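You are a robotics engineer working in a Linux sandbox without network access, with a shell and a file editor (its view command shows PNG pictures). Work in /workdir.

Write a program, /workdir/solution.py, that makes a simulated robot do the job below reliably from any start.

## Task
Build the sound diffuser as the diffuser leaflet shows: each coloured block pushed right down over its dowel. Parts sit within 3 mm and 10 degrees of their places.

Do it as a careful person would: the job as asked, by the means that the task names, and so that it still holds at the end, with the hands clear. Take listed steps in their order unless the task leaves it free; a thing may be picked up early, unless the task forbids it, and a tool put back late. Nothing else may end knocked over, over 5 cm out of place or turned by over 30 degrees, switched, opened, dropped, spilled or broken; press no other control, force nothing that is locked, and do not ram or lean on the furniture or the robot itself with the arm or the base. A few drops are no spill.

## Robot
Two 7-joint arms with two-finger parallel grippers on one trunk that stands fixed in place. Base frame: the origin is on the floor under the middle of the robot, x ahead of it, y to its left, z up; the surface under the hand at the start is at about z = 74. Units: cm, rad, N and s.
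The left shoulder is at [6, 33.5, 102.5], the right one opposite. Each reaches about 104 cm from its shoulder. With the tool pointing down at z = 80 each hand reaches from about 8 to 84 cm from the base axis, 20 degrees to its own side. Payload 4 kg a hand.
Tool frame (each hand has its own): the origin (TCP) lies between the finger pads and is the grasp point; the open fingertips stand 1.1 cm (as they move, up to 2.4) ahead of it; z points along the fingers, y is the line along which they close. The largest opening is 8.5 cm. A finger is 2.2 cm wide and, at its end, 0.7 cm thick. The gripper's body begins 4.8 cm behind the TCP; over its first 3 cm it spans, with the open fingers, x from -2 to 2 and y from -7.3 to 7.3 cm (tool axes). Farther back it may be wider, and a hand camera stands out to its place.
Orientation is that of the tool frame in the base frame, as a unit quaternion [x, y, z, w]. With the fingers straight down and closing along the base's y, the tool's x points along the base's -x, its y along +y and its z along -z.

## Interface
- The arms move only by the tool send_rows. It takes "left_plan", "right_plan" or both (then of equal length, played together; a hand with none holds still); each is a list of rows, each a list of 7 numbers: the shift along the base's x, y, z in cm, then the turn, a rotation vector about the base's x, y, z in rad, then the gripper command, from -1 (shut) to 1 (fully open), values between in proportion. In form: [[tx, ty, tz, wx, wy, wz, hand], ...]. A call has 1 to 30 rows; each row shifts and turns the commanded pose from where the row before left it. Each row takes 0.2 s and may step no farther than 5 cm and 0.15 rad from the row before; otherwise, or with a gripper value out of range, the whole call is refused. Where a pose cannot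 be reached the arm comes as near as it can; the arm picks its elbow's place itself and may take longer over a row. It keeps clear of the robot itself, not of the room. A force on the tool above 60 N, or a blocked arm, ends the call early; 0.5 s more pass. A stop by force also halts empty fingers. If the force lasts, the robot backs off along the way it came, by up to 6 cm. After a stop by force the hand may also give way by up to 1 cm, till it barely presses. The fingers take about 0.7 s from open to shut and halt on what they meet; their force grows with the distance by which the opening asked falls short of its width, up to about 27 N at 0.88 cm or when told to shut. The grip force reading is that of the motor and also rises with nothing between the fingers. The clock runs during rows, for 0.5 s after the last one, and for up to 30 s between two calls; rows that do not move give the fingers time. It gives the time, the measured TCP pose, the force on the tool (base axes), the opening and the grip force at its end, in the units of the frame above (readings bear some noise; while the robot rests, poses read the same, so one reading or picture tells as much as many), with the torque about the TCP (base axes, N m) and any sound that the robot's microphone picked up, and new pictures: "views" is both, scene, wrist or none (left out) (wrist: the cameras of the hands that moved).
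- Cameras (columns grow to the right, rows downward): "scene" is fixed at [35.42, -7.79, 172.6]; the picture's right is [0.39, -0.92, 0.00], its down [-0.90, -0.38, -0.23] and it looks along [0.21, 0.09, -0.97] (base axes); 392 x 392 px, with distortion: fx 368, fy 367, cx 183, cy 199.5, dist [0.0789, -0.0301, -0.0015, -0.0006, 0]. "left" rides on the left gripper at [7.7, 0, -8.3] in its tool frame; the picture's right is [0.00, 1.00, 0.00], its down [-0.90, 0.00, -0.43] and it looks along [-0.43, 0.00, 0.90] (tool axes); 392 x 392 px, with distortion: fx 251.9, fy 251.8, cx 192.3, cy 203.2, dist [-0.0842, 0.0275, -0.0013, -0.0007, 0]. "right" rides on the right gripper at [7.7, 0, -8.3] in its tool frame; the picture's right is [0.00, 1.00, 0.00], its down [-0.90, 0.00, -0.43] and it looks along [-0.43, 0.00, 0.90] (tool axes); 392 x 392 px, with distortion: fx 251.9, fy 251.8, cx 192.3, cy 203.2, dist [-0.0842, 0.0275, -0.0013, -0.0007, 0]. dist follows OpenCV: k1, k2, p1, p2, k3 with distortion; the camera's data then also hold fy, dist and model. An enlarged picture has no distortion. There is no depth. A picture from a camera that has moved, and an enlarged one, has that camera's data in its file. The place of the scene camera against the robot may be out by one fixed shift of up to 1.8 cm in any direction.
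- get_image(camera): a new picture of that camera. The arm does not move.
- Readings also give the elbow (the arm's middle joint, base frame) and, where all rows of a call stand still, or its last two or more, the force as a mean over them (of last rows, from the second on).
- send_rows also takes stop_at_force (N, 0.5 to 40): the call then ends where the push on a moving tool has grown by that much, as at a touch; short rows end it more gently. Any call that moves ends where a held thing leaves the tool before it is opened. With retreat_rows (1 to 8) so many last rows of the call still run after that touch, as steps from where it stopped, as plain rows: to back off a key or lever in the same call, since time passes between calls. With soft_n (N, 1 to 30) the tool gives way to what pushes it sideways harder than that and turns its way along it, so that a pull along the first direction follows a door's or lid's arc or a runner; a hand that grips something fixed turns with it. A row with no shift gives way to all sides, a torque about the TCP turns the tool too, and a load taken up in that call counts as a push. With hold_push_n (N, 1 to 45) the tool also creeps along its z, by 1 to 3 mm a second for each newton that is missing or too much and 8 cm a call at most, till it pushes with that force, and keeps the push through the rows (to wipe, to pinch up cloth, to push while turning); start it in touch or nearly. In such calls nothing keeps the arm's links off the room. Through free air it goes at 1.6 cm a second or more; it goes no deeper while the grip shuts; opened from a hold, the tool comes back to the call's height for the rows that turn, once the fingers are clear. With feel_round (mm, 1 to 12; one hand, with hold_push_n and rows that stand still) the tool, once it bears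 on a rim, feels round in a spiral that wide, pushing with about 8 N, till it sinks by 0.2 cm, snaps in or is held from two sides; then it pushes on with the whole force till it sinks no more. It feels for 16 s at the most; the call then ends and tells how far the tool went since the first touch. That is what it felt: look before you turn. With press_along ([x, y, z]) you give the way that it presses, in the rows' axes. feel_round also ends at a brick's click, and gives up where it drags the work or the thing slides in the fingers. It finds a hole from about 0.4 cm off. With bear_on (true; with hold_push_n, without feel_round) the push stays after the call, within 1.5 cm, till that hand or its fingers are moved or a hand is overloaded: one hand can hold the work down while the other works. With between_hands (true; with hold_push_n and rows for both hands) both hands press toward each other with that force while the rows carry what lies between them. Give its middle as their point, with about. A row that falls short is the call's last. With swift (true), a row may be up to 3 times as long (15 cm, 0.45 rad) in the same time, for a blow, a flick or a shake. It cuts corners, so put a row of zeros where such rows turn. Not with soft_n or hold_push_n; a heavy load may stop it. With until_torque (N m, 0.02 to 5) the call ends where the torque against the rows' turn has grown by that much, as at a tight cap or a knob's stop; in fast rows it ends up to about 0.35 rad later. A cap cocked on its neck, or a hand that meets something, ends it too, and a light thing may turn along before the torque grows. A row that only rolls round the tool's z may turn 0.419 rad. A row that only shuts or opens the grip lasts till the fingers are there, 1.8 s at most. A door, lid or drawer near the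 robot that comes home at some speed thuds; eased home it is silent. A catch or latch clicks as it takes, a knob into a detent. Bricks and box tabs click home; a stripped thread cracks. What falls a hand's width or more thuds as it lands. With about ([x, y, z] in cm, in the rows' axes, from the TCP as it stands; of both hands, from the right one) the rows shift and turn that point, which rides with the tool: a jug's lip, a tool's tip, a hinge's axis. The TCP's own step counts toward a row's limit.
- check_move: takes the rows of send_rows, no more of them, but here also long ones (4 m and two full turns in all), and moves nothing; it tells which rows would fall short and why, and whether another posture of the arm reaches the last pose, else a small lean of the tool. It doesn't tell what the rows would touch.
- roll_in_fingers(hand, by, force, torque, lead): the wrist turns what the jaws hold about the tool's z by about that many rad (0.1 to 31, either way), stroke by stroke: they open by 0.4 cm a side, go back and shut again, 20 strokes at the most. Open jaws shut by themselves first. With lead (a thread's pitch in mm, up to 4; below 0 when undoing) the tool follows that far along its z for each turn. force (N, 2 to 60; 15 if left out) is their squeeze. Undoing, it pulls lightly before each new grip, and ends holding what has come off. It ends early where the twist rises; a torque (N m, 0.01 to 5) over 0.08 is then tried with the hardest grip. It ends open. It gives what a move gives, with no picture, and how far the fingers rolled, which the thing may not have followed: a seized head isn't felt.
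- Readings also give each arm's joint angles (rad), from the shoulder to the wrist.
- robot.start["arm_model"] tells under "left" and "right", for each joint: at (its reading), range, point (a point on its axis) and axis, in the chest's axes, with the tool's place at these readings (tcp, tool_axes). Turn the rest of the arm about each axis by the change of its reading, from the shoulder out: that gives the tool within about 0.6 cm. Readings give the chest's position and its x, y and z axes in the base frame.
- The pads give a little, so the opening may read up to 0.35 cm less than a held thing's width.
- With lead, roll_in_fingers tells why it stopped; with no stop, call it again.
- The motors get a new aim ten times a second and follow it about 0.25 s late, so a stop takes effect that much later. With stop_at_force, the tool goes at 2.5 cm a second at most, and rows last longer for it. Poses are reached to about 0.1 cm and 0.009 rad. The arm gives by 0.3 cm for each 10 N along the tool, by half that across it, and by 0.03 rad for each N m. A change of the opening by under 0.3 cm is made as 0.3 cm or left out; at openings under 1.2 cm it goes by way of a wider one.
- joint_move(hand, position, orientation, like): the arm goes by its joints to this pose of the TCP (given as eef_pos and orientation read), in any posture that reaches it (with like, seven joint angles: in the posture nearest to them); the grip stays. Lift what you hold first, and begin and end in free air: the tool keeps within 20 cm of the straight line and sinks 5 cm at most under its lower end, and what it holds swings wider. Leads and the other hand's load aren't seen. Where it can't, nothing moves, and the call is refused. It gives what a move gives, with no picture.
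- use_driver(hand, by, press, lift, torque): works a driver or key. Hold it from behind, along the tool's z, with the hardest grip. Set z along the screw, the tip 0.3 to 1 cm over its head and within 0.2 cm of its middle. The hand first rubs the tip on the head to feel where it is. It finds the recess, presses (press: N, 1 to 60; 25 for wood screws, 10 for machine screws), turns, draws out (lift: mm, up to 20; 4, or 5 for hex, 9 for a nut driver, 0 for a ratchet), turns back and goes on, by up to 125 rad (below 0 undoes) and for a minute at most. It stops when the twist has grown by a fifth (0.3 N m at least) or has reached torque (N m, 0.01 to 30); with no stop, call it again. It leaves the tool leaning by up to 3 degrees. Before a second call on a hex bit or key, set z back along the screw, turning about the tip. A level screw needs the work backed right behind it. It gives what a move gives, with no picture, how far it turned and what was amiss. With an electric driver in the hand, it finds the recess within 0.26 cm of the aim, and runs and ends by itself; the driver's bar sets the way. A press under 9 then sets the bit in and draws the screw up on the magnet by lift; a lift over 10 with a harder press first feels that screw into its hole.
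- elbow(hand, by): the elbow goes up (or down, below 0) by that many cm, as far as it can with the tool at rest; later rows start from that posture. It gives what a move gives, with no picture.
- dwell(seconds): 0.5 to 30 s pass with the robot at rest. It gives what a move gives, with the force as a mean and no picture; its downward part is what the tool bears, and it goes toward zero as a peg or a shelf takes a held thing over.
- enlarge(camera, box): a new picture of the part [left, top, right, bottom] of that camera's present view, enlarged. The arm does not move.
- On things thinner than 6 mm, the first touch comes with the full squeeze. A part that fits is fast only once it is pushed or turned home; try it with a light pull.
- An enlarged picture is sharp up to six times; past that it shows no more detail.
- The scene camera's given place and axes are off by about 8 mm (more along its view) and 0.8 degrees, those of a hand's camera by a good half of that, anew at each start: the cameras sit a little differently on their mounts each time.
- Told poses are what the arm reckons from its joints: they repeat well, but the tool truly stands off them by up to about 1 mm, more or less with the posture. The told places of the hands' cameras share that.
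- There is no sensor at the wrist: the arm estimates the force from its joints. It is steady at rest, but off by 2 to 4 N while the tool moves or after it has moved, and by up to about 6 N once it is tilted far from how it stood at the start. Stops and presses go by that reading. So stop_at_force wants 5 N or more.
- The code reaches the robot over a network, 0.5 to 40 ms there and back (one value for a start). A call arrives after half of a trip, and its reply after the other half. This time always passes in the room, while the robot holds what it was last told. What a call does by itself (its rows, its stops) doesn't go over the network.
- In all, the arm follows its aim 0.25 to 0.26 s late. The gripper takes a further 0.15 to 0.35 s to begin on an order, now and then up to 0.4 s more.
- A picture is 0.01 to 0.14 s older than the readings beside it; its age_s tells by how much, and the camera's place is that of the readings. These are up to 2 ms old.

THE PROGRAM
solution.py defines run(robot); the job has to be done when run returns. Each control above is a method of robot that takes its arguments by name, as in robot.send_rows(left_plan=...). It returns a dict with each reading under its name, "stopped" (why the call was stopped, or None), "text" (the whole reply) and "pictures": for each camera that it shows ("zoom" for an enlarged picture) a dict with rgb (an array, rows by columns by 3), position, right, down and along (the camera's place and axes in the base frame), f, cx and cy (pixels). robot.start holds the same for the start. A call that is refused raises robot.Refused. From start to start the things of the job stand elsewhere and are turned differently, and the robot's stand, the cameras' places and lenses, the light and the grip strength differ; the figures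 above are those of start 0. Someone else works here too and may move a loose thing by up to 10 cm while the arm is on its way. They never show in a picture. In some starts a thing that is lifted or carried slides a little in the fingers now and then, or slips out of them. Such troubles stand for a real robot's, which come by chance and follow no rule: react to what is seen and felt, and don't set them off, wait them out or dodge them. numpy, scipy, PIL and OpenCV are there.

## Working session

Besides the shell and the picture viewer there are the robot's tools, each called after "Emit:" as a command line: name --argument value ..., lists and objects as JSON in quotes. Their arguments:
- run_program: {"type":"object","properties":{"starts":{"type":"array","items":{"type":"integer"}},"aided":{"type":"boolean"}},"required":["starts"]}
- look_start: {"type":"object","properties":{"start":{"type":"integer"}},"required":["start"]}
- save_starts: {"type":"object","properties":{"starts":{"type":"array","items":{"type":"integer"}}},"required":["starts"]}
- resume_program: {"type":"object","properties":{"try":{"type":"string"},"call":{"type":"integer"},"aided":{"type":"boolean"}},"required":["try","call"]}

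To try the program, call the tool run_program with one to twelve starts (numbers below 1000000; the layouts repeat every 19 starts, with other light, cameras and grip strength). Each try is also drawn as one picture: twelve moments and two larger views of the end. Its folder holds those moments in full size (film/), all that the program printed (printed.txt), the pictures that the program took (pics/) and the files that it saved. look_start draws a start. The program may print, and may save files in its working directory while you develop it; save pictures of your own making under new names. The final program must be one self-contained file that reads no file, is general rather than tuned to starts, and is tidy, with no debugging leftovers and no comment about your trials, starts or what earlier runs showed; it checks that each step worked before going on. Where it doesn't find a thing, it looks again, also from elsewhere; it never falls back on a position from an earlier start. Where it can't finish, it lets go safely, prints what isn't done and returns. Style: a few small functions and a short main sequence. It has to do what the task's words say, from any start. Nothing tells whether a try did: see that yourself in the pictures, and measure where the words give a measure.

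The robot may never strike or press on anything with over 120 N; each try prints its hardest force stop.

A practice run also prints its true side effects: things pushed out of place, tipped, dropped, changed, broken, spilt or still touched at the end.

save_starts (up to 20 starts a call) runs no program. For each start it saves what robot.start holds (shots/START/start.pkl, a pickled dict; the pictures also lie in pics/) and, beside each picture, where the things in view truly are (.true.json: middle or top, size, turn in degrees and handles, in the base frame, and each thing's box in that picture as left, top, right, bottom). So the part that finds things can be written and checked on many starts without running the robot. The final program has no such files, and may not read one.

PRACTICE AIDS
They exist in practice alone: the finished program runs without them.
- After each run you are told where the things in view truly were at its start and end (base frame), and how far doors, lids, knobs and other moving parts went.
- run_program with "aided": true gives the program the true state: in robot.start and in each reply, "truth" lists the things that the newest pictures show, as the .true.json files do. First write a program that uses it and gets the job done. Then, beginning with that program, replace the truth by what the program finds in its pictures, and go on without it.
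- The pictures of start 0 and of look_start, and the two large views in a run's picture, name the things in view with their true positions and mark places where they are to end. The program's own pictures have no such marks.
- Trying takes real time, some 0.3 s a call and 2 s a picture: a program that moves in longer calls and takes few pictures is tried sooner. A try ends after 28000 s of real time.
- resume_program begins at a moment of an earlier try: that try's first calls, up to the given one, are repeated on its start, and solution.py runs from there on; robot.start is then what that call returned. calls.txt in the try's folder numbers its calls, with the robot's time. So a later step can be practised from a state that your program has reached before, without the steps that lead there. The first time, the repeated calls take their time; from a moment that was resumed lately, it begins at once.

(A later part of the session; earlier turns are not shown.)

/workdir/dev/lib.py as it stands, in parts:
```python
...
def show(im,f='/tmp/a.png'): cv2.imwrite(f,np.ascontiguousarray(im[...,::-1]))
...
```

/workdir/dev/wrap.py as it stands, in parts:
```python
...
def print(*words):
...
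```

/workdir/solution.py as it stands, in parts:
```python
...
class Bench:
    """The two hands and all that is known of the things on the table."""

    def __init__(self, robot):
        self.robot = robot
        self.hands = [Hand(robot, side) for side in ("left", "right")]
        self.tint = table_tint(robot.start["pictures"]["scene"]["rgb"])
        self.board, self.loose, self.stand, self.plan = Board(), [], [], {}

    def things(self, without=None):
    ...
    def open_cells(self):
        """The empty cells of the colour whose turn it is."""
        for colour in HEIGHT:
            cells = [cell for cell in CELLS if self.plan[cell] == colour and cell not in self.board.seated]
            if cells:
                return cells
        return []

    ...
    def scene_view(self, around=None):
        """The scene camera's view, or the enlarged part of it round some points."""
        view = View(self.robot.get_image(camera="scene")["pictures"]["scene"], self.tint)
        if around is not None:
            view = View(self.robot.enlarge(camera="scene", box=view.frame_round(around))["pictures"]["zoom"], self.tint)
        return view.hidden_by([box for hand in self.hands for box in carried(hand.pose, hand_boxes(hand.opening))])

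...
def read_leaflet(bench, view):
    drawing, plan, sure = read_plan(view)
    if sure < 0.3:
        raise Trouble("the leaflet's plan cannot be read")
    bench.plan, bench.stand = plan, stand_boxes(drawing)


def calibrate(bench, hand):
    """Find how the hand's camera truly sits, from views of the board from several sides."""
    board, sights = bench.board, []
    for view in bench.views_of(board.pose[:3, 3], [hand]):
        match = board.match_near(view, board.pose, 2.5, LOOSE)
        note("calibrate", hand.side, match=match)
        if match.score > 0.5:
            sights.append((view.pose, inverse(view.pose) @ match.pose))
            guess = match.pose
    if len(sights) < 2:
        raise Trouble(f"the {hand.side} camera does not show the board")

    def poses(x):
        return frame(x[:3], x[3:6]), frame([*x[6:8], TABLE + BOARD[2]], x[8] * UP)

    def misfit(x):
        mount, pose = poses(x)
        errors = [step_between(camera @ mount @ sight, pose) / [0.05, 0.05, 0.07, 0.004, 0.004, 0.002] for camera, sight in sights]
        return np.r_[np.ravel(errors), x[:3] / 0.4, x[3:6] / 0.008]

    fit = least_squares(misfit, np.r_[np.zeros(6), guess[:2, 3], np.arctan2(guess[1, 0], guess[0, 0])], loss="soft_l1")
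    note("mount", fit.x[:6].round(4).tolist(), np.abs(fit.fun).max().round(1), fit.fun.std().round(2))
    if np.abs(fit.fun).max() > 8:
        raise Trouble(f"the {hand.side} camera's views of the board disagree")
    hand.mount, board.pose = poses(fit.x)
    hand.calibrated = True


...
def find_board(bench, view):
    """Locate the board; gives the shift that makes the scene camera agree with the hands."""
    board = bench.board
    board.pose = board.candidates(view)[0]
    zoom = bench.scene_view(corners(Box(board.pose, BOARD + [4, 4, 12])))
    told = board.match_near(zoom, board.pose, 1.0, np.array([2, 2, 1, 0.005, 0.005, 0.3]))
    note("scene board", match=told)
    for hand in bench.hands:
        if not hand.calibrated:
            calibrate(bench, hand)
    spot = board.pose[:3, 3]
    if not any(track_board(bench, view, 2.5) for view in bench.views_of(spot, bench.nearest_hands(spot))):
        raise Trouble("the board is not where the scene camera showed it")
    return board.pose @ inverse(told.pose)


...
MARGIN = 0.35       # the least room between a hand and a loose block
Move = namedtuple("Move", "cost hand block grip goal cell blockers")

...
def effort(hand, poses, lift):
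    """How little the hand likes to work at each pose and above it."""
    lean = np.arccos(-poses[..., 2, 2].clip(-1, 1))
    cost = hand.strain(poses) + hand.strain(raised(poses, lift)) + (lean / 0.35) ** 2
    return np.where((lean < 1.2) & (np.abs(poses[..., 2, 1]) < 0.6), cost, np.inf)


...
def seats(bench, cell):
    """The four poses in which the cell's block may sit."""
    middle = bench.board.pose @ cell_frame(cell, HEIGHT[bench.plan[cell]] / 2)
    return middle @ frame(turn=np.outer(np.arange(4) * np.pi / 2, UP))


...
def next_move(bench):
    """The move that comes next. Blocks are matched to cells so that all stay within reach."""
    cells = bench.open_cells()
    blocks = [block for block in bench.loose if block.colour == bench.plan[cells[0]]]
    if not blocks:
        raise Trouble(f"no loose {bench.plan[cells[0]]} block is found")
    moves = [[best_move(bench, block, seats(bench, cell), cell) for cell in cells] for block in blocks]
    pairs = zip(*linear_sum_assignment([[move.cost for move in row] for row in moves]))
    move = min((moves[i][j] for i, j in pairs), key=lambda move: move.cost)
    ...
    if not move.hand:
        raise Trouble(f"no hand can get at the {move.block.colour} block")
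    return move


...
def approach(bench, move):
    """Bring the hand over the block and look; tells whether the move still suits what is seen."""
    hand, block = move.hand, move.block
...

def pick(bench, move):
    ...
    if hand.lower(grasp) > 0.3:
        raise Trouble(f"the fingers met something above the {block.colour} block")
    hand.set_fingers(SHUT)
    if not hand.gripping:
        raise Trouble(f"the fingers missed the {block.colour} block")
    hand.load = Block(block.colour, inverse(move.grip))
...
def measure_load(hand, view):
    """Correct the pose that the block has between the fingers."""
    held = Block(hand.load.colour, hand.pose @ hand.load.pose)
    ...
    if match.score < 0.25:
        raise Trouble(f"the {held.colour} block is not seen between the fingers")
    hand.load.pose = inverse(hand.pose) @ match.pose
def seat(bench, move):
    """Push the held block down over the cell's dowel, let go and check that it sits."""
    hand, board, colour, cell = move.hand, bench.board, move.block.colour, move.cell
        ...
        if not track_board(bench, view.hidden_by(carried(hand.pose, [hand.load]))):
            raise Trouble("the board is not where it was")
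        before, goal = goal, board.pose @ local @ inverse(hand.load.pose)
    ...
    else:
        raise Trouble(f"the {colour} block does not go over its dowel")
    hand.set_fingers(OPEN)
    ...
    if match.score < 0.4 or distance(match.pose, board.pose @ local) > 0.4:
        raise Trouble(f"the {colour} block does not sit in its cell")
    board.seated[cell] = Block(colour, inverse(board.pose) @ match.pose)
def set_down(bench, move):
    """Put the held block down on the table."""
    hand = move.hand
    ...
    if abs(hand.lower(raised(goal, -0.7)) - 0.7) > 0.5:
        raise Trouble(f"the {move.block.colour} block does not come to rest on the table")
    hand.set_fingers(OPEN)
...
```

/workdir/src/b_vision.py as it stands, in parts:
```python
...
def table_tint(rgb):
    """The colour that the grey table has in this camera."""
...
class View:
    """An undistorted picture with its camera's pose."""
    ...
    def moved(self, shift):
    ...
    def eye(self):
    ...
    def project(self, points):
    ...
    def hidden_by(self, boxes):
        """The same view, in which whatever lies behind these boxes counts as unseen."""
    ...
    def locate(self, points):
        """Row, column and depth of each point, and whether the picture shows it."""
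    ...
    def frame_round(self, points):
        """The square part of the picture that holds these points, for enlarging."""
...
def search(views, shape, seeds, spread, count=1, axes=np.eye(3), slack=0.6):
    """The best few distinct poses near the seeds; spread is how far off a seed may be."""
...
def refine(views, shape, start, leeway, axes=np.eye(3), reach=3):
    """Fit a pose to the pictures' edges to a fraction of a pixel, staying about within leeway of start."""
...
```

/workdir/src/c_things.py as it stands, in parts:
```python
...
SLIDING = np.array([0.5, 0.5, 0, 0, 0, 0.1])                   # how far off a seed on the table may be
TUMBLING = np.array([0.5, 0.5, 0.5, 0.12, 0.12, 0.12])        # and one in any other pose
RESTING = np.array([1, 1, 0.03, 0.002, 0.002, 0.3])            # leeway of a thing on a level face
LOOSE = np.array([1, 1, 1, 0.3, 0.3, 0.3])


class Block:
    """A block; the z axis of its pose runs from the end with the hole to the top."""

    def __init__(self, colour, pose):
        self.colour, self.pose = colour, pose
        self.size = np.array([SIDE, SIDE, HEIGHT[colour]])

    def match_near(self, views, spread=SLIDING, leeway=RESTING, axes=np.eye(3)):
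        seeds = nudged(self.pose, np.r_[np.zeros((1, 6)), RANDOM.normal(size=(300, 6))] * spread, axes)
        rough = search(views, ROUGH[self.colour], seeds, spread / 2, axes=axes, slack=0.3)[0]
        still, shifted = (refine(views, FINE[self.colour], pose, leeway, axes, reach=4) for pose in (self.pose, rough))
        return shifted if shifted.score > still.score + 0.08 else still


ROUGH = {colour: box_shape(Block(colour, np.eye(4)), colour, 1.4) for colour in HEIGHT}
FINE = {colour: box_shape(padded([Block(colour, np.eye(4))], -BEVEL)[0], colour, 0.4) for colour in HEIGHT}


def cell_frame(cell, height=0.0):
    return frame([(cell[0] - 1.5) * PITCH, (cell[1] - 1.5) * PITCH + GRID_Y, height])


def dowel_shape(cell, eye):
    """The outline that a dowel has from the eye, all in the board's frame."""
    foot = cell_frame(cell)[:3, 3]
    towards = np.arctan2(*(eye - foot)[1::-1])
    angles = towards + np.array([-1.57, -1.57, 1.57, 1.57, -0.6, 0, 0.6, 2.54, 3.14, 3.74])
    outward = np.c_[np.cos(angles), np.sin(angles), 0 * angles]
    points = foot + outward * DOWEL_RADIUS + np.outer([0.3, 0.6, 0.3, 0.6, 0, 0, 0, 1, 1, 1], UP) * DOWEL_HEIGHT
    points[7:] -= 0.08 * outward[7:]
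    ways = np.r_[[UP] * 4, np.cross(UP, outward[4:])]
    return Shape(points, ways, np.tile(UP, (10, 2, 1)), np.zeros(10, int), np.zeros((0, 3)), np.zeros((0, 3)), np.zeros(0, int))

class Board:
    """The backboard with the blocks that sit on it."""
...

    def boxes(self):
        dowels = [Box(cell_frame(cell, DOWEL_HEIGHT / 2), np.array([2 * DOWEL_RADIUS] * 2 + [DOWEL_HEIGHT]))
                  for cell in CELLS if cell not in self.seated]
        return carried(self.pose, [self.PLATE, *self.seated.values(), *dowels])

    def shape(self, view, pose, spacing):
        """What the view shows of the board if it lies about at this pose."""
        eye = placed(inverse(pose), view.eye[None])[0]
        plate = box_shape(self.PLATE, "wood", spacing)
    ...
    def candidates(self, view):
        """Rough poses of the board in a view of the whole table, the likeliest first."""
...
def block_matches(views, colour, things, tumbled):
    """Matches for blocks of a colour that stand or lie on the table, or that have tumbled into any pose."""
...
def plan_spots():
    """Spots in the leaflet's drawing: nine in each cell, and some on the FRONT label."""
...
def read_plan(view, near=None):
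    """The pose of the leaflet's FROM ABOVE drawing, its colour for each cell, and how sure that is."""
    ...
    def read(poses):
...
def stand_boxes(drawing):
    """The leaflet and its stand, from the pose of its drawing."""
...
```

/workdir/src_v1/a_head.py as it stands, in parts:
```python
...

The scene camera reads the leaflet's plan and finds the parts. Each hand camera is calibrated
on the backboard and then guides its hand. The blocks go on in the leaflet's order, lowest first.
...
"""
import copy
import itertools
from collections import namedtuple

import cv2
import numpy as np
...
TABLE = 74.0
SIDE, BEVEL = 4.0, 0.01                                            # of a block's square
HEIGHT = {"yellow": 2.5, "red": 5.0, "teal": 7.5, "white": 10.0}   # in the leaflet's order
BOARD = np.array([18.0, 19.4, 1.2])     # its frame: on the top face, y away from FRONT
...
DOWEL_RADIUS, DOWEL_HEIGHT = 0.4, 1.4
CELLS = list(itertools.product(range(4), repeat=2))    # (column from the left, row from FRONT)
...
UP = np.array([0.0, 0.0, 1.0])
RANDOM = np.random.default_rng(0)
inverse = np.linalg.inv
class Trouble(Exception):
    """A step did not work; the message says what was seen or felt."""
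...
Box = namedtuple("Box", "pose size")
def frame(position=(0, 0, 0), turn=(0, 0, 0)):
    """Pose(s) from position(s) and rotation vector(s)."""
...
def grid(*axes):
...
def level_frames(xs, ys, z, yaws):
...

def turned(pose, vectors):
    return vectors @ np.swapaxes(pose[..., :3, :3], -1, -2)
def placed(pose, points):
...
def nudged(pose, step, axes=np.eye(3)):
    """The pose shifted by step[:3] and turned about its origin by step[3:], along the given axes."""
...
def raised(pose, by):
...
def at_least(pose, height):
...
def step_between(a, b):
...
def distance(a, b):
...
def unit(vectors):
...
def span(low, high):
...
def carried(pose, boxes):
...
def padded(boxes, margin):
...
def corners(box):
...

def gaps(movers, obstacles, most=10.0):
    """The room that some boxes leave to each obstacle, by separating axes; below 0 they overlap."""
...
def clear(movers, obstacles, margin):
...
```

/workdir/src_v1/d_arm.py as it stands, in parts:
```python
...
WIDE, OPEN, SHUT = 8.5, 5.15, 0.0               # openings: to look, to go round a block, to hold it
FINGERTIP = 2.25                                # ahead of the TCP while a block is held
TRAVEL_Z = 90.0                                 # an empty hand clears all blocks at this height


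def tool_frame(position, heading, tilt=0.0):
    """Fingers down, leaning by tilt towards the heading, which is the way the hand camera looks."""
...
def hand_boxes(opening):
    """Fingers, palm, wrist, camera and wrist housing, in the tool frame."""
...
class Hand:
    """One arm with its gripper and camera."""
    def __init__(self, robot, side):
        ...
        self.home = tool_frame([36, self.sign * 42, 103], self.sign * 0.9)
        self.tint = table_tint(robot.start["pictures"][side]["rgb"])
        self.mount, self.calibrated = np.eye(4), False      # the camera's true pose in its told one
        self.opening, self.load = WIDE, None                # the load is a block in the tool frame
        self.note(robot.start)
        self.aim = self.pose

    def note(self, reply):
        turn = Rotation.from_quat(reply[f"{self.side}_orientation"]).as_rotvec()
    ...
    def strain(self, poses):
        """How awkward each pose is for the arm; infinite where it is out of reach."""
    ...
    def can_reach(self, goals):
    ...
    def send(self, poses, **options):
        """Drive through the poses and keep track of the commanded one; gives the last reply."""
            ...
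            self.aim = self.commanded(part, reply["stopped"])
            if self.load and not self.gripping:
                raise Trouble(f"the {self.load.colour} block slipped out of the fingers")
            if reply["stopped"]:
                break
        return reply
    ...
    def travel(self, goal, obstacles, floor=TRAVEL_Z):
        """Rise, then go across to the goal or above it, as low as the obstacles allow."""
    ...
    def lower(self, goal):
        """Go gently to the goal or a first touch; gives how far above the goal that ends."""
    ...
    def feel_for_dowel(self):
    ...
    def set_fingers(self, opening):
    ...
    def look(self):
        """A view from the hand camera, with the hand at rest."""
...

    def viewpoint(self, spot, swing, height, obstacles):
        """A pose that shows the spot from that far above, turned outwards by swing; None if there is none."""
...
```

```bash
cd /workdir && python - <<'EOF'
p='src/a_head.py'; s=open(p).read()
s=s.replace("import copy\nimport itertools\nfrom collections import namedtuple\n","import copy\nimport itertools\nfrom collections import namedtuple\nfrom contextlib import suppress\n")
s=s.replace('''def gaps(movers''','''def lowest(poses, boxes):
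    """For each pose, the height of the lowest corner of the boxes that it carries."""
    return np.min([poses[..., 2, :] @ box.pose[:, 3] - np.abs(poses[..., 2, :3] @ box.pose[:3, :3]) @ box.size / 2
                   for box in boxes], 0)


def gaps(movers''')
open(p,'w').write(s)

p='src/c_things.py'; s=open(p).read()
i=s.index('class Block'); j=s.index('ROUGH = {')
s=s[:i]+'''class Block:
    """A block; the z axis of its pose runs from the end with the hole to the top."""

    def __init__(self, colour, pose):
        self.colour, self.pose = colour, pose
        self.size = np.array([SIDE, SIDE, HEIGHT[colour]])
        self.ruled_out = set()      # (hand, grip) that the arm cannot do

    def match_near(self, views, spread=SLIDING, leeway=RESTING, axes=np.eye(3)):
        """Fit the block where it is thought to be, or up to some spreads away if that is clearly better."""
        seeds = nudged(self.pose, np.r_[np.zeros((1, 6)), RANDOM.normal(size=(600, 6))] * spread, axes)
        rough = search(views, ROUGH[self.colour], seeds, spread / 2, axes=axes, slack=0.3)[0]
        still = refine(views, FINE[self.colour], self.pose, leeway, axes, reach=4)
        shifted = refine(views, FINE[self.colour], rough, leeway + spread, axes, reach=4)
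        return shifted if shifted.score > still.score + 0.08 else still

    def find_hole(self, view):
        """Turn the pose end for end if the view shows the hole at the other end; tells whether it shows an end."""
        for end in (1, -1):
            face = self.pose @ frame(end * self.size[2] / 2 * UP)
            spots = placed(face, np.pad(grid(*[np.linspace(-1.6, 1.6, 33)] * 2), ((0, 0), (0, 1))))
            if end * unit(view.eye - face[:3, 3]) @ face[:3, 2] > 0.35 and view.locate(spots)[3].mean() > 0.9:
                patch = cv2.remap(np.log(view.rgb.sum(2) + 20), np.float32(view.project(spots)[0]).reshape(33, 33, 2), None, cv2.INTER_LINEAR)
                contrast = np.abs(cv2.GaussianBlur(patch, (0, 0), 1.5) - cv2.GaussianBlur(patch, (0, 0), 4.5))[10:23, 10:23].max()
                note("hole", self.colour, end, round(float(contrast), 3), round(end * unit(view.eye - face[:3, 3]) @ face[:3, 2], 2), patch=patch)
                if (contrast > HOLE_CONTRAST) == (end == 1):
                    self.pose = self.pose @ END_FOR_END
                return True
        return False


'''+s[j:]
s=s.replace('''LOOSE = np.array([1, 1, 1, 0.3, 0.3, 0.3])
''','''LOOSE = np.array([1, 1, 1, 0.3, 0.3, 0.3])
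HOLE_CONTRAST = 0.07                                           # the least by which a hole stands out from its face
END_FOR_END = frame(turn=[np.pi, 0, 0])
''')
i=s.index('    def boxes(self):'); j=s.index('    def shape(self')
s=s[:i]+'''    def boxes(self):
        return [] if self.pose is None else carried(self.pose, [self.PLATE, *self.seated.values()])

    def dowels(self):
        size = np.array([2 * DOWEL_RADIUS, 2 * DOWEL_RADIUS, DOWEL_HEIGHT])
        return [] if self.pose is None else [Box(self.pose @ cell_frame(cell, DOWEL_HEIGHT / 2), size) for cell in CELLS]

'''+s[j:]
open(p,'w').write(s)

p='src/d_arm.py'; s=open(p).read()
s=s.replace('''TRAVEL_Z = 90.0                                 # an empty hand clears all blocks at this height
''','''TRAVEL_Z, SAFE_Z = 90.0, 99.0                   # an empty hand clears any block, and any two on top of each other
HOME_JOINTS = [-0.9, 0.1, -0.6, 1.85, 0.05, 1.2, 2.5]
''')
s=s.replace("self.note(","self.read(").replace("def note(self","def read(self")
s=s.replace('''    def boxes(self):
        return hand_boxes''','''    def unwind(self):
        """Go home by the joints, into the posture that leaves the wrist room to turn."""
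        turn = Rotation.from_matrix(self.home[:3, :3]).as_quat()
        self.read(self.robot.joint_move(hand=self.side, position=self.home[:3, 3].tolist(), orientation=turn.tolist(), like=HOME_JOINTS))
        self.aim = self.pose

    def boxes(self):
        return hand_boxes''')
s=s.replace('''            if self.load and not self.gripping:
                raise Trouble(f"the {self.load.colour} block slipped out of the fingers")
''','''            if self.load and not self.gripping:
                lost, self.load = self.load, None
                raise Trouble(f"the {lost.colour} block slipped out of the fingers")
''')
i=s.index('    def viewpoint')
s=s[:i]+'''    def viewpoint(self, spot, swing, height, aslant, obstacles):
        """A pose that shows the spot from that far above, turned outwards by swing; None if there is none."""
        outward = unit((spot - self.shoulder) * [1, 1, 0])
        heading = np.arctan2(outward[1], outward[0]) + self.sign * swing
        for lean in np.radians([0, 10, 20, 30, 40]):
            turn = np.cross(lean * outward - aslant, UP)
            pose = frame(spot, turn) @ tool_frame(height / np.cos(np.linalg.norm(turn)) * UP, heading)
            if self.strain(pose) < 4 and clear(carried(pose, hand_boxes(WIDE)), obstacles, 2) and self.can_reach([pose]):
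                return pose
        return None
'''
open(p,'w').write(s)
EOF
cat > src/e_job.py <<'EOF'


# ---------------------------------------------------------------- knowing where things are

TABLE_TOP = span([0, -100, TABLE - 5], [130, 100, TABLE])


class Bench:
    """The two hands and all that is known of the things on the table."""

    def __init__(self, robot):
        self.robot = robot
        self.hands = [Hand(robot, side) for side in ("left", "right")]
        self.tint = table_tint(robot.start["pictures"]["scene"]["rgb"])
        self.shift = np.eye(4)      # what makes the scene camera agree with the hands
        self.board, self.loose, self.stand, self.plan = Board(), [], [], {}
        self.move = None            # the one under way

    def things(self, without=None):
        return [*self.stand, *self.board.boxes(), *(block for block in self.loose if block is not without)]

    def obstacles(self):
        return [TABLE_TOP, *self.board.boxes(), *self.board.dowels(), *padded(self.stand + self.loose, 0.5)]

    def empty_cells(self, colour):
        return [cell for cell in CELLS if self.plan[cell] == colour and cell not in self.board.seated]

    def due_cells(self):
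        """The empty cells of the colour whose turn it is."""
        return next(filter(None, map(self.empty_cells, HEIGHT)), [])

    def lacking(self, colour):
        return 4 - sum(block.colour == colour for block in [*self.loose, *self.board.seated.values()])

    def park(self, but=None):
        for hand in self.hands:
            if hand is not but and distance(hand.aim, hand.home) > 2:
                hand.travel(hand.home, self.obstacles())

    def scene_view(self, around=None):
        """The scene camera's view, or the enlarged part of it round some points."""
        view = View(self.robot.get_image(camera="scene")["pictures"]["scene"], self.tint).moved(self.shift)
        if around is not None:
            zoom = self.robot.enlarge(camera="scene", box=view.frame_round(around))
            view = View(zoom["pictures"]["zoom"], self.tint).moved(self.shift)
        return view.hidden_by([box for hand in self.hands for box in carried(hand.pose, hand.boxes())])

    def views_of(self, spot, hands=None, height=SAFE_Z - TABLE, aslant=0):
        """Hand-camera views of a spot from one side after another, by the nearer hand first."""
        hands = hands or sorted(self.hands, key=lambda hand: np.linalg.norm(spot - hand.shoulder))
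        for hand, swing in itertools.product(hands, (0.5, 1.5, 2.5, 3.5)):
            self.park(but=hand)
            pose = hand.viewpoint(spot, swing, height, aslant, self.obstacles())
            if pose is not None:
                hand.opening = WIDE
                hand.travel(pose, self.obstacles())
                yield hand.look()


def leaflet_views(bench):
    """Views of the leaflet: the scene camera's, enlarged if it finds the drawing, then those of the hands."""
    view = bench.scene_view()
    drawing = read_plan(view)[0]
    if drawing is not None:
        yield bench.scene_view(placed(drawing, plan_spots() * 2))
    yield view
    for hand in bench.hands:
        hand.travel(tool_frame([48, hand.sign * 15, 104], -hand.sign * 0.2, 0.6), bench.obstacles())
        yield hand.look()
        bench.park()


def read_leaflet(bench):
    for view in leaflet_views(bench):
        drawing, plan, sure = read_plan(view)
        note("plan", round(float(sure), 2), "".join(plan[c][0] for c in plan), None if drawing is None else drawing[:3, 3].round(1))
        if sure > 0.3:
            bench.plan, bench.stand = plan, stand_boxes(drawing)
            return
    raise Trouble("the leaflet's plan cannot be read")


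def spot_board(bench):
    """Find the board with the scene camera."""
    bench.park()
    rough = bench.board.candidates(bench.scene_view().hidden_by(bench.stand))[0]
    zoom = bench.scene_view(corners(Box(rough, BOARD + [4, 4, 12])))
    match = bench.board.match_near(zoom, rough, 1.0, np.array([2, 2, 1, 0.005, 0.005, 0.3]))
    note("scene board", match=match)
    bench.board.lay(rough)
    return match.pose


def calibrate(bench, hand):
    """Find how the hand's camera truly sits, from views of the board from several sides."""
    board, sights, hand.mount = bench.board, [], np.eye(4)
    for view in bench.views_of(board.pose[:3, 3], [hand], height=16):
        match = board.match_near(view, board.pose, 2.5, LOOSE)
        note("calibrate", hand.side, match=match)
        if match.score > 0.5:
            sights.append((view.pose, inverse(view.pose) @ match.pose))
            board.lay(match.pose)
    if len(sights) < 2:
        raise Trouble(f"the {hand.side} camera does not show the board")

    def poses(x):
        return frame(x[:3], x[3:6]), nudged(board.pose, np.r_[x[6:8], 0, 0, 0, x[8]])

    def misfit(x):
        mount, pose = poses(x)
        errors = [step_between(camera @ mount @ sight, pose) / [0.05, 0.05, 0.07, 0.004, 0.004, 0.002] for camera, sight in sights]
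        return np.r_[np.ravel(errors), x[:3] / 0.4, x[3:6] / 0.008]

    fit = least_squares(misfit, np.zeros(9), loss="soft_l1")
    note("mount", fit.x[:6].round(4).tolist(), np.abs(fit.fun).max().round(1), fit.fun.std().round(2))
    if np.abs(fit.fun).max() > 8:
        raise Trouble(f"the {hand.side} camera's views of the board disagree")
    hand.mount, board.pose = poses(fit.x)
    hand.calibrated = True


def set_up(bench):
    """Read the plan and bring the three cameras into agreement."""
    for hand in bench.hands:
        with suppress(bench.robot.Refused):
            hand.unwind()
    read_leaflet(bench)
    spot_board(bench)
    for hand in bench.hands:
        calibrate(bench, hand)
    measured = bench.board.pose
    told = spot_board(bench)
    if distance(measured, told) < 4:
        bench.shift = measured @ inverse(told) @ bench.shift
        bench.stand = carried(bench.shift, bench.stand)


def track_board(bench, view, off=1.0, least=0.6):
    """Correct the board's pose from a view; tells whether the view shows it. A fuller board matches less well."""
    match = bench.board.match_near(view.hidden_by(bench.loose), bench.board.pose, off)
    note("board", step_between(bench.board.pose, match.pose)[[0, 1, 5]].round(3), match=match)
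    shown = match.score > least * (1 - len(bench.board.seated) / 32)
    if shown:
        bench.board.lay(match.pose)
    return shown


def check_cell(bench, views, cell):
    """Take note of whether the cell's block sits right down on the board, if the views show that."""
    board, before = bench.board, bench.board.seated.pop(cell, None)
    block = Block(bench.plan[cell], seats(bench, cell)[0])
    match = block.match_near([view.hidden_by(bench.things()) for view in views],
                             np.array([0.1, 0.1, 0.6, 0.01, 0.01, 0.02]), np.array([0.2, 0.2, 0.2, 0.005, 0.005, 0.05]))
    note("cell", cell, step_between(block.pose, match.pose).round(3), match=match)
    if before and (match.seen < 0.4 or match.score > 0.3 and distance(match.pose, block.pose) < 0.6):
        board.seated[cell] = before
    elif match.score > 0.5 and match.seen > 0.2 and distance(match.pose, block.pose) < 0.35:
        board.seated[cell] = Block(block.colour, inverse(board.pose) @ match.pose)


def recheck_blocks(bench, views, spot, least):
    """Correct the loose blocks round a spot; forget those that are in plain view and match less well than least."""
    for block in [block for block in bench.loose if np.linalg.norm((block.pose[:3, 3] - spot)[:2]) < 15]:
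        match = block.match_near([view.hidden_by(bench.things(without=block)) for view in views])
        note("recheck", block.colour, step_between(block.pose, match.pose)[[0, 1, 5]].round(2), match=match)
        if match.score < least and match.seen > 0.7:
            bench.loose.remove(block)
        elif match.score > 0.5 and match.seen > 0.5:
            block.pose = match.pose


def add_blocks(bench, views, tumbled):
    """Take note of the missing blocks that the views show."""
    for colour in filter(bench.lacking, HEIGHT):
        things = bench.things()
        for match in block_matches([view.hidden_by(things) for view in views], colour, things, tumbled):
            block = Block(colour, match.pose)
            free = clear([block], [TABLE_TOP, *bench.things()], -0.7)
            if match.score > 0.35 and free:
                note("found", colour, f"lean {np.degrees(np.arccos(match.pose[2, 2].clip(-1, 1))):.0f}", match=match)
            if match.score > 0.55 and match.seen > 0.4 and free and bench.lacking(colour):
                bench.loose.append(block)


def survey(bench, spot, cells):
    """Look at a part of the table from all sides, and put right what is known of it and of these cells."""
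    spot = np.r_[spot[:2], TABLE]
    views = list(itertools.islice(bench.views_of(spot), 4))
    if views:
        for cell in cells:
            check_cell(bench, views, cell)
        recheck_blocks(bench, views, spot, least=0.65)
        add_blocks(bench, views, tumbled=True)


def look_for_hole(bench, block):
    """Look at an end of a fallen block, to tell which one has the hole."""
    axis, things = block.pose[:3, 2], bench.things(without=block)
    for end in sorted((axis, -axis), key=lambda end: end[0] - 2 * end[2]):
        for view in bench.views_of(block.pose[:3, 3] + end * block.size[2] / 2, height=16, aslant=0.55 * end):
            match = block.match_near([view.hidden_by(things)], TUMBLING * 0.3, LOOSE * 0.1)
            note("end", block.colour, match=match)
            shown = Block(block.colour, match.pose)
            if match.score > 0.5 and shown.find_hole(view.hidden_by(things)):
                if shown.pose[:3, 2] @ axis < 0:
                    block.pose = block.pose @ END_FOR_END
                return


def take_stock(bench):
    """Find the board and every loose block afresh, looking closely where the last move went wrong."""
    bench.loose = []
    spot_board(bench)
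    if not any(track_board(bench, view, 2.0, 0.4) for view in bench.views_of(bench.board.pose[:3, 3])):
        raise Trouble("the board is not where the scene camera showed it")
    bench.park()
    add_blocks(bench, [bench.scene_view()], tumbled=False)
    if bench.move:
        survey(bench, bench.move.hand.last_trouble, bench.due_cells())
    for spot in [bench.board.pose[:3, 3], *grid([45, 70], [0, -25, 25])]:
        if any(map(bench.lacking, HEIGHT)):
            survey(bench, spot, bench.due_cells())
    for block in bench.loose:
        if abs(block.pose[2, 2]) < 0.9:
            look_for_hole(bench, block)


# ---------------------------------------------------------------- choosing a move

MARGIN = 0.35       # the least room between a hand and a loose block
Move = namedtuple("Move", "cost hand block grip goal cell blockers")    # grip: an index into GRIPS


def grips(colour):
    """Tool poses on a block, in its frame: on either end, the fingertips just under 2 cm deep, and across its middle."""
    tilts = np.radians([0, 10, 20, 30, 45, 55, 65, 80])
    holds = [(HEIGHT[colour] / 2 - 0.9, tilt) for tilt in np.r_[tilts, -tilts[1:]]] + [(0, np.pi / 2), (0, -np.pi / 2)]
    tops = np.array([tool_frame(height * UP, quarter * np.pi / 2, tilt) @ frame((1.05 - abs(np.sin(tilt)) - FINGERTIP) * UP)
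                     for quarter in range(4) for height, tilt in holds])
    return np.concatenate([tops, END_FOR_END @ tops])


GRIPS = {colour: grips(colour) for colour in HEIGHT}


def effort(hand, poses):
    """How little the hand likes to work at each pose and above it."""
    lean, cost = np.arccos(-poses[..., 2, 2].clip(-1, 1)), np.full(poses.shape[:-2], np.inf)
    fit = (lean < 1.2) & (np.abs(poses[..., 2, 1]) < 0.72)
    poses = poses[fit]
    cost[fit] = hand.strain(poses) + hand.strain(raised(poses, 12)) + (lean[fit] / 0.35) ** 2 + 10 * poses[:, 2, 1] ** 2 \
        + np.where(lowest(poses, hand_boxes(OPEN)) > TABLE + 0.15, 0, np.inf)
    return cost


def crowding(room):
    return 6 * (room < MARGIN).sum() + 2 * (1.5 - room).clip(0, 1).sum()


def best_move(bench, block, goals, cell=None, later=0):
    """The easiest way to bring a block to one of the goals, given what each would cost later."""
    holds, others = GRIPS[block.colour], [other for other in bench.loose if other is not block]
    body, fixed = hand_boxes(OPEN), [*padded(bench.stand, 0.5), *bench.board.boxes(), *bench.board.dowels()]
    picks, places = block.pose @ holds, goals[:, None] @ holds
    costs = np.array([effort(hand, picks) + effort(hand, places) + distance(picks, places) / 30 + np.c_[later]
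                      + 0.5 * (distance(hand.aim, hand.home) < 2) for hand in bench.hands])
    for hand, grip in block.ruled_out:
        costs[bench.hands.index(hand), :, grip] = np.inf
    for grip in np.flatnonzero(np.isfinite(costs).any((0, 1))):
        taking = carried(picks[grip], body)
        costs[..., grip] += crowding(gaps(taking, others)) if clear(taking, fixed + [block], 0.15) else np.inf
    best = Move(200, None, block, None, None, cell, [])
    for side, goal, grip in zip(*np.unravel_index(np.argsort(costs, axis=None)[:1000], costs.shape)):
        if costs[side, goal, grip] < best.cost and clear(carried(places[goal, grip], body), fixed, 0.15):
            room = gaps([*carried(places[goal, grip], body), Block(block.colour, goals[goal])], others)
            cost = costs[side, goal, grip] + crowding(room)
            if cost < best.cost:
                blocked = np.minimum(room, gaps(carried(picks[grip], body), others)) < MARGIN
                best = Move(cost, bench.hands[side], block, grip, goals[goal], cell, list(itertools.compress(others, blocked)))
    return best


def seats(bench, cell):
    """The four poses in which the cell's block may sit."""
    return bench.board.pose @ cell_frame(cell, HEIGHT[bench.plan[cell]] / 2) @ spins(4)


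def onward_cost(bench, colour, starts, ends):
    """For each start, roughly what it would cost to bring a block on from there to one of the ends."""
    costs = [effort(hand, starts[:, None] @ GRIPS[colour]) + effort(hand, ends[:, None] @ GRIPS[colour]).min(0) for hand in bench.hands]
    return np.min(costs, (0, 2)).clip(0, 40)


def move_aside(bench, block, cells=None):
    """A move to a free spot on the table from which the block can go on to a cell: upright, or else on its side."""
    spots = level_frames(np.arange(34, 63, 4.0), np.arange(-32, 33, 4.0), TABLE, [0])
    things = [*bench.things(), *padded(carried(bench.board.pose, [Board.PLATE]), 3)]
    room = gaps(things, [Box(spot, np.array([0, 0, 20])) for spot in spots])
    spots = spots[np.argsort(np.abs(spots[:, 1, 3]) / 10 - room)[:16]]
    spots = (spots[:, None] @ spins(12)).reshape(-1, 4, 4)
    upright = raised(spots, block.size[2] / 2)
    ends = np.concatenate([seats(bench, cell) for cell in cells or bench.empty_cells(block.colour)])
    move = best_move(bench, block, upright, later=onward_cost(bench, block.colour, upright, ends))
    if not move.hand:
        lying = (raised(spots, SIDE / 2)[:, None] @ frame(turn=[0, np.pi / 2, 0]) @ spins(4)).reshape(-1, 4, 4)
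        move = best_move(bench, block, lying, later=onward_cost(bench, block.colour, lying, upright))
    return move


def next_move(bench):
    """The move that comes next. Blocks are matched to cells so that all stay within reach."""
    cells = bench.due_cells()
    blocks = [block for block in bench.loose if block.colour == bench.plan[cells[0]]]
    if not blocks:
        raise Trouble(f"no loose {bench.plan[cells[0]]} block is found")
    moves = [[best_move(bench, block, seats(bench, cell), cell) for cell in cells] for block in blocks]
    pairs = zip(*linear_sum_assignment([[move.cost for move in row] for row in moves]))
    move = min((moves[i][j] for i, j in pairs), key=lambda move: move.cost)
    if not move.hand:
        move = move_aside(bench, move.block, [move.cell])
    for _ in range(3):
        if move.blockers:
            move = min((move_aside(bench, block) for block in move.blockers), key=lambda move: move.cost)
    if not move.hand:
        raise Trouble(f"no hand can get at the {move.block.colour} block")
    return move


# ---------------------------------------------------------------- moving a block

def grasp_pose(move, back=0.0):
    """The tool's pose on the block, or that far back on the steepest way that runs along the jaws."""
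    grasp = move.block.pose @ GRIPS[move.block.colour][move.grip]
    return frame(back * unit(UP - grasp[2, 1] * grasp[:3, 1])) @ grasp


def approach(bench, move):
    """Bring the hand over the block and look; tells whether the move still suits what is seen."""
    hand, block, before, count = move.hand, move.block, move.block.pose, len(bench.loose)
    bench.park(but=hand)
    place = move.goal @ GRIPS[block.colour][move.grip]
    if not hand.can_reach([grasp_pose(move, 6), grasp_pose(move), raised(place, 12), place]):
        block.ruled_out.add((hand, move.grip))
        return False
    hand.opening = OPEN
    hand.travel(grasp_pose(move, 6), bench.obstacles())
    view = hand.look()
    recheck_blocks(bench, [view], before[:3, 3], least=0.35)
    if len(bench.loose) < count:
        raise Trouble("a block is not where it was")
    if abs(block.pose[2, 2]) > 0.9:
        block.find_hole(view)
    others = [other for other in bench.loose if other is not block]
    return block.pose[:3, 2] @ before[:3, 2] > 0 and clear(carried(grasp_pose(move), hand.boxes()), others, MARGIN - 0.1)


def pick(bench, move):
    hand, block = move.hand, move.block
    hand.move(at_least(grasp_pose(move, 3), hand.aim[2, 3]))
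    hand.move(grasp_pose(move, 3))
    if hand.lower(grasp_pose(move)) > 0.3:
        raise Trouble(f"the fingers met something above the {block.colour} block")
    hand.set_fingers(SHUT)
    if not hand.gripping:
        raise Trouble(f"the fingers missed the {block.colour} block")
    hand.load = Block(block.colour, inverse(GRIPS[block.colour][move.grip]))
    bench.loose.remove(block)


def measure_load(hand, view):
    """Correct the pose that the block has between the fingers."""
    held = Block(hand.load.colour, hand.pose @ hand.load.pose)
    match = held.match_near([view], np.array([0.7, 0.08, 0.6, 0, 0.12, 0]), np.array([0.2, 0.2, 0.1, 0.005, 0.03, 0.005]), hand.pose[:3, :3])
    note("load", step_between(hand.load.pose, inverse(hand.pose) @ match.pose).round(3), match=match)
    if match.score < 0.25:
        raise Trouble(f"the {held.colour} block is not seen between the fingers")
    hand.load.pose = inverse(hand.pose) @ match.pose


def hover(bench, hand, target):
    """Hold the block just above the target, or as near as the things round it allow, and look."""
    hand.travel(raised(target @ inverse(hand.load.pose), DOWEL_HEIGHT + 1), bench.obstacles(), floor=hand.aim[2, 3])
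    view = hand.look()
    measure_load(hand, view)
    return view.hidden_by(carried(hand.pose, [hand.load]))


def push_down(hand, target):
    """Lower the block onto the target and press it there; gives how far above the target it stays."""
    height = (target @ inverse(hand.load.pose))[2, 3]
    return hand.lower(raised(hand.aim, height - 0.5 - hand.aim[2, 3])) - 0.5


def release(hand):
    hand.set_fingers(OPEN)
    hand.move(raised(hand.aim, 3))
    hand.move(at_least(raised(hand.aim, 3), TRAVEL_Z))


def seat(bench, move):
    """Push the held block down over the cell's dowel, let go and check that it sits."""
    hand, board, colour = move.hand, bench.board, move.block.colour
    local = inverse(board.pose) @ move.goal
    for attempt in range(5):
        if not track_board(bench, hover(bench, hand, board.pose @ local)):
            raise Trouble("the board is not where it was")
        goal = at_least(board.pose @ local @ inverse(hand.load.pose), hand.aim[2, 3])
        if np.linalg.norm(step_between(hand.aim, goal) * [1, 1, 0, 10, 10, 10]) > 0.8:
            continue
        hand.move(goal)
        left = push_down(hand, board.pose @ local)
        note("lowered", round(left, 2), step_between(goal, hand.pose).round(3))
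        if left > 0.6 and attempt:
            hand.feel_for_dowel()
            left = push_down(hand, board.pose @ local)
            note("felt", round(left, 2), step_between(goal, hand.pose).round(3))
        if left < 0.6:
            break
    else:
        raise Trouble(f"the {colour} block does not go over its dowel")
    release(hand)
    view = hand.look()
    track_board(bench, view.hidden_by([Block(colour, board.pose @ local)]))
    check_cell(bench, [view], move.cell)
    if move.cell not in board.seated:
        raise Trouble(f"the {colour} block does not sit in its cell")


def set_down(bench, move):
    """Put the held block down on the table."""
    hand = move.hand
    hover(bench, hand, move.goal)
    hand.move(at_least(move.goal @ inverse(hand.load.pose), hand.aim[2, 3]))
    if push_down(hand, raised(move.goal, -0.2)) > 0.7:
        raise Trouble(f"the {move.block.colour} block does not come to rest on the table")
    release(hand)
    bench.loose.append(Block(move.block.colour, move.goal))


def free_hand(bench, move):
    """After a failed move: put down what the hand holds, on the table if possible, and lift it clear."""
    hand = move.hand
    hand.last_trouble = hand.pose[:3, 3]
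    with suppress(Trouble):
        hand.send([hand.aim] * 3)
        if hand.load:
            spot_board(bench)
            move.block.ruled_out = set(itertools.product(bench.hands, range(len(GRIPS[move.block.colour])))) - {(hand, move.grip)}
            aside = move_aside(bench, move.block)
            if aside.hand:
                set_down(bench, aside)
    with suppress(Trouble):
        if hand.load:
            hand.lower(raised(hand.aim, -30))
    hand.set_fingers(OPEN)
    with suppress(Trouble):
        hand.move(at_least(hand.aim, SAFE_Z))


def build(bench):
    """Seat the blocks that are due, one after another, then look the whole build over."""
    for _ in range(40):
        if not bench.due_cells():
            survey(bench, bench.board.pose[:3, 3], CELLS)
            if not bench.due_cells():
                return
        move = bench.move = next_move(bench)
        note("MOVE", move.hand.side, move.block.colour, move.cell, round(move.cost, 1), round(np.degrees(np.arccos(-GRIPS[move.block.colour][move.grip][2, 2]))))
        if approach(bench, move):
            pick(bench, move)
            (seat if move.cell else set_down)(bench, move)
    raise Trouble("the moves lead nowhere")


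def run(robot):
    bench = Bench(robot)
    for _ in range(14):
        try:
            if not all(hand.calibrated for hand in bench.hands):
                set_up(bench)
            take_stock(bench)
            build(bench)
            break
        except Trouble as trouble:
            print(trouble)
            if bench.move:
                free_hand(bench, bench.move)
    with suppress(Trouble):
        bench.park()
    empty = [cell for cell in CELLS if cell not in bench.board.seated]
    print(f"not done: no block sits in these cells (column, row): {empty}" if empty else "the diffuser is built")
EOF
python - <<'EOF'
p='/workdir/src/c_things.py'; s=open(p).read()
s=s.replace('''    def boxes(self):
        return [] if''','''    def lay(self, pose):
        """Take the board to lie flat on the table at this pose."""
        self.pose = frame([*pose[:2, 3], TABLE + BOARD[2]], np.arctan2(pose[1, 0], pose[0, 0]) * UP)

    def boxes(self):
        return [] if''')
open(p,'w').write(s)
p='/workdir/src/a_head.py'; s=open(p).read()
s=s.replace('''def turned(''','''def spins(count):
    """That many even turns about the z axis."""
    return frame(turn=np.outer(np.arange(count) * 2 * np.pi / count, UP))


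def turned(''')
open(p,'w').write(s)
EOF
cat dev/t2.py dev/t1.py
```

```text
# offline planning on true layouts
exec(open('/workdir/dev/lib.py').read())
class R: pass
for s in map(int,sys.argv[1:]):
    r=R(); r.start=pickle.load(open(f'/workdir/shots/{s}/start.pkl','rb')); b=Bench(r)
    read_leaflet(b,View(r.start['pictures']['scene'],b.tint))
    for t in truth_of(s):
        if 'board' in t['name']: b.board.pose=frame([*t['centre'][:2],75.2],np.radians(t['yaw'])*UP)
        elif 'block' in t['name']: c=t['name'].split()[0]; b.loose.append(Block(c,frame([*t['centre'][:2],74+HEIGHT[c]/2],np.radians(t['yaw'])*UP)))
    for h in b.hands: h.aim=h.home
    out=[]; t0=time.time()
    try:
        while b.open_cells():
            m=next_move(b); b.loose.remove(m.block)
            if m.cell: b.board.seated[m.cell]=Block(m.block.colour,inverse(b.board.pose)@m.goal)
            else: b.loose.append(Block(m.block.colour,m.goal)); out.append(f'[{m.block.colour} aside {m.goal[:2,3]}]')
            if len(out)>40: break
            for h in b.hands: h.aim=h.home
            m.hand.aim=m.goal@m.grip
            out.append(f'{m.hand.side[0]}{np.degrees(np.arcsin(m.grip[2,0]))*-1:.0f}({m.cost:.0f})')
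    except Trouble as e: out.append(str(e))
    print(s,b.board.pose[:2,3],' '.join(out),round(time.time()-t0,1))
exec(open('/workdir/dev/lib.py').read())
class R: pass
for s in map(int,sys.argv[1:]):
    r=R(); r.start=pickle.load(open(f'/workdir/shots/{s}/start.pkl','rb')); b=Bench(r); t0=time.time()
    v=View(r.start['pictures']['scene'],b.tint); read_leaflet(b,v)
    c=b.board.candidates(v.hidden_by(b.stand)); tb=[t for t in truth_of(s) if 'board' in t['name']][0]
    print(s,[( (p[:2,3]-tb['centre'][:2]).round(1).tolist(),round((yaw(p)-tb['yaw']+180)%360-180)) for p in c[:3]],round(time.time()-t0,1),[h.tint for h in b.hands])
```

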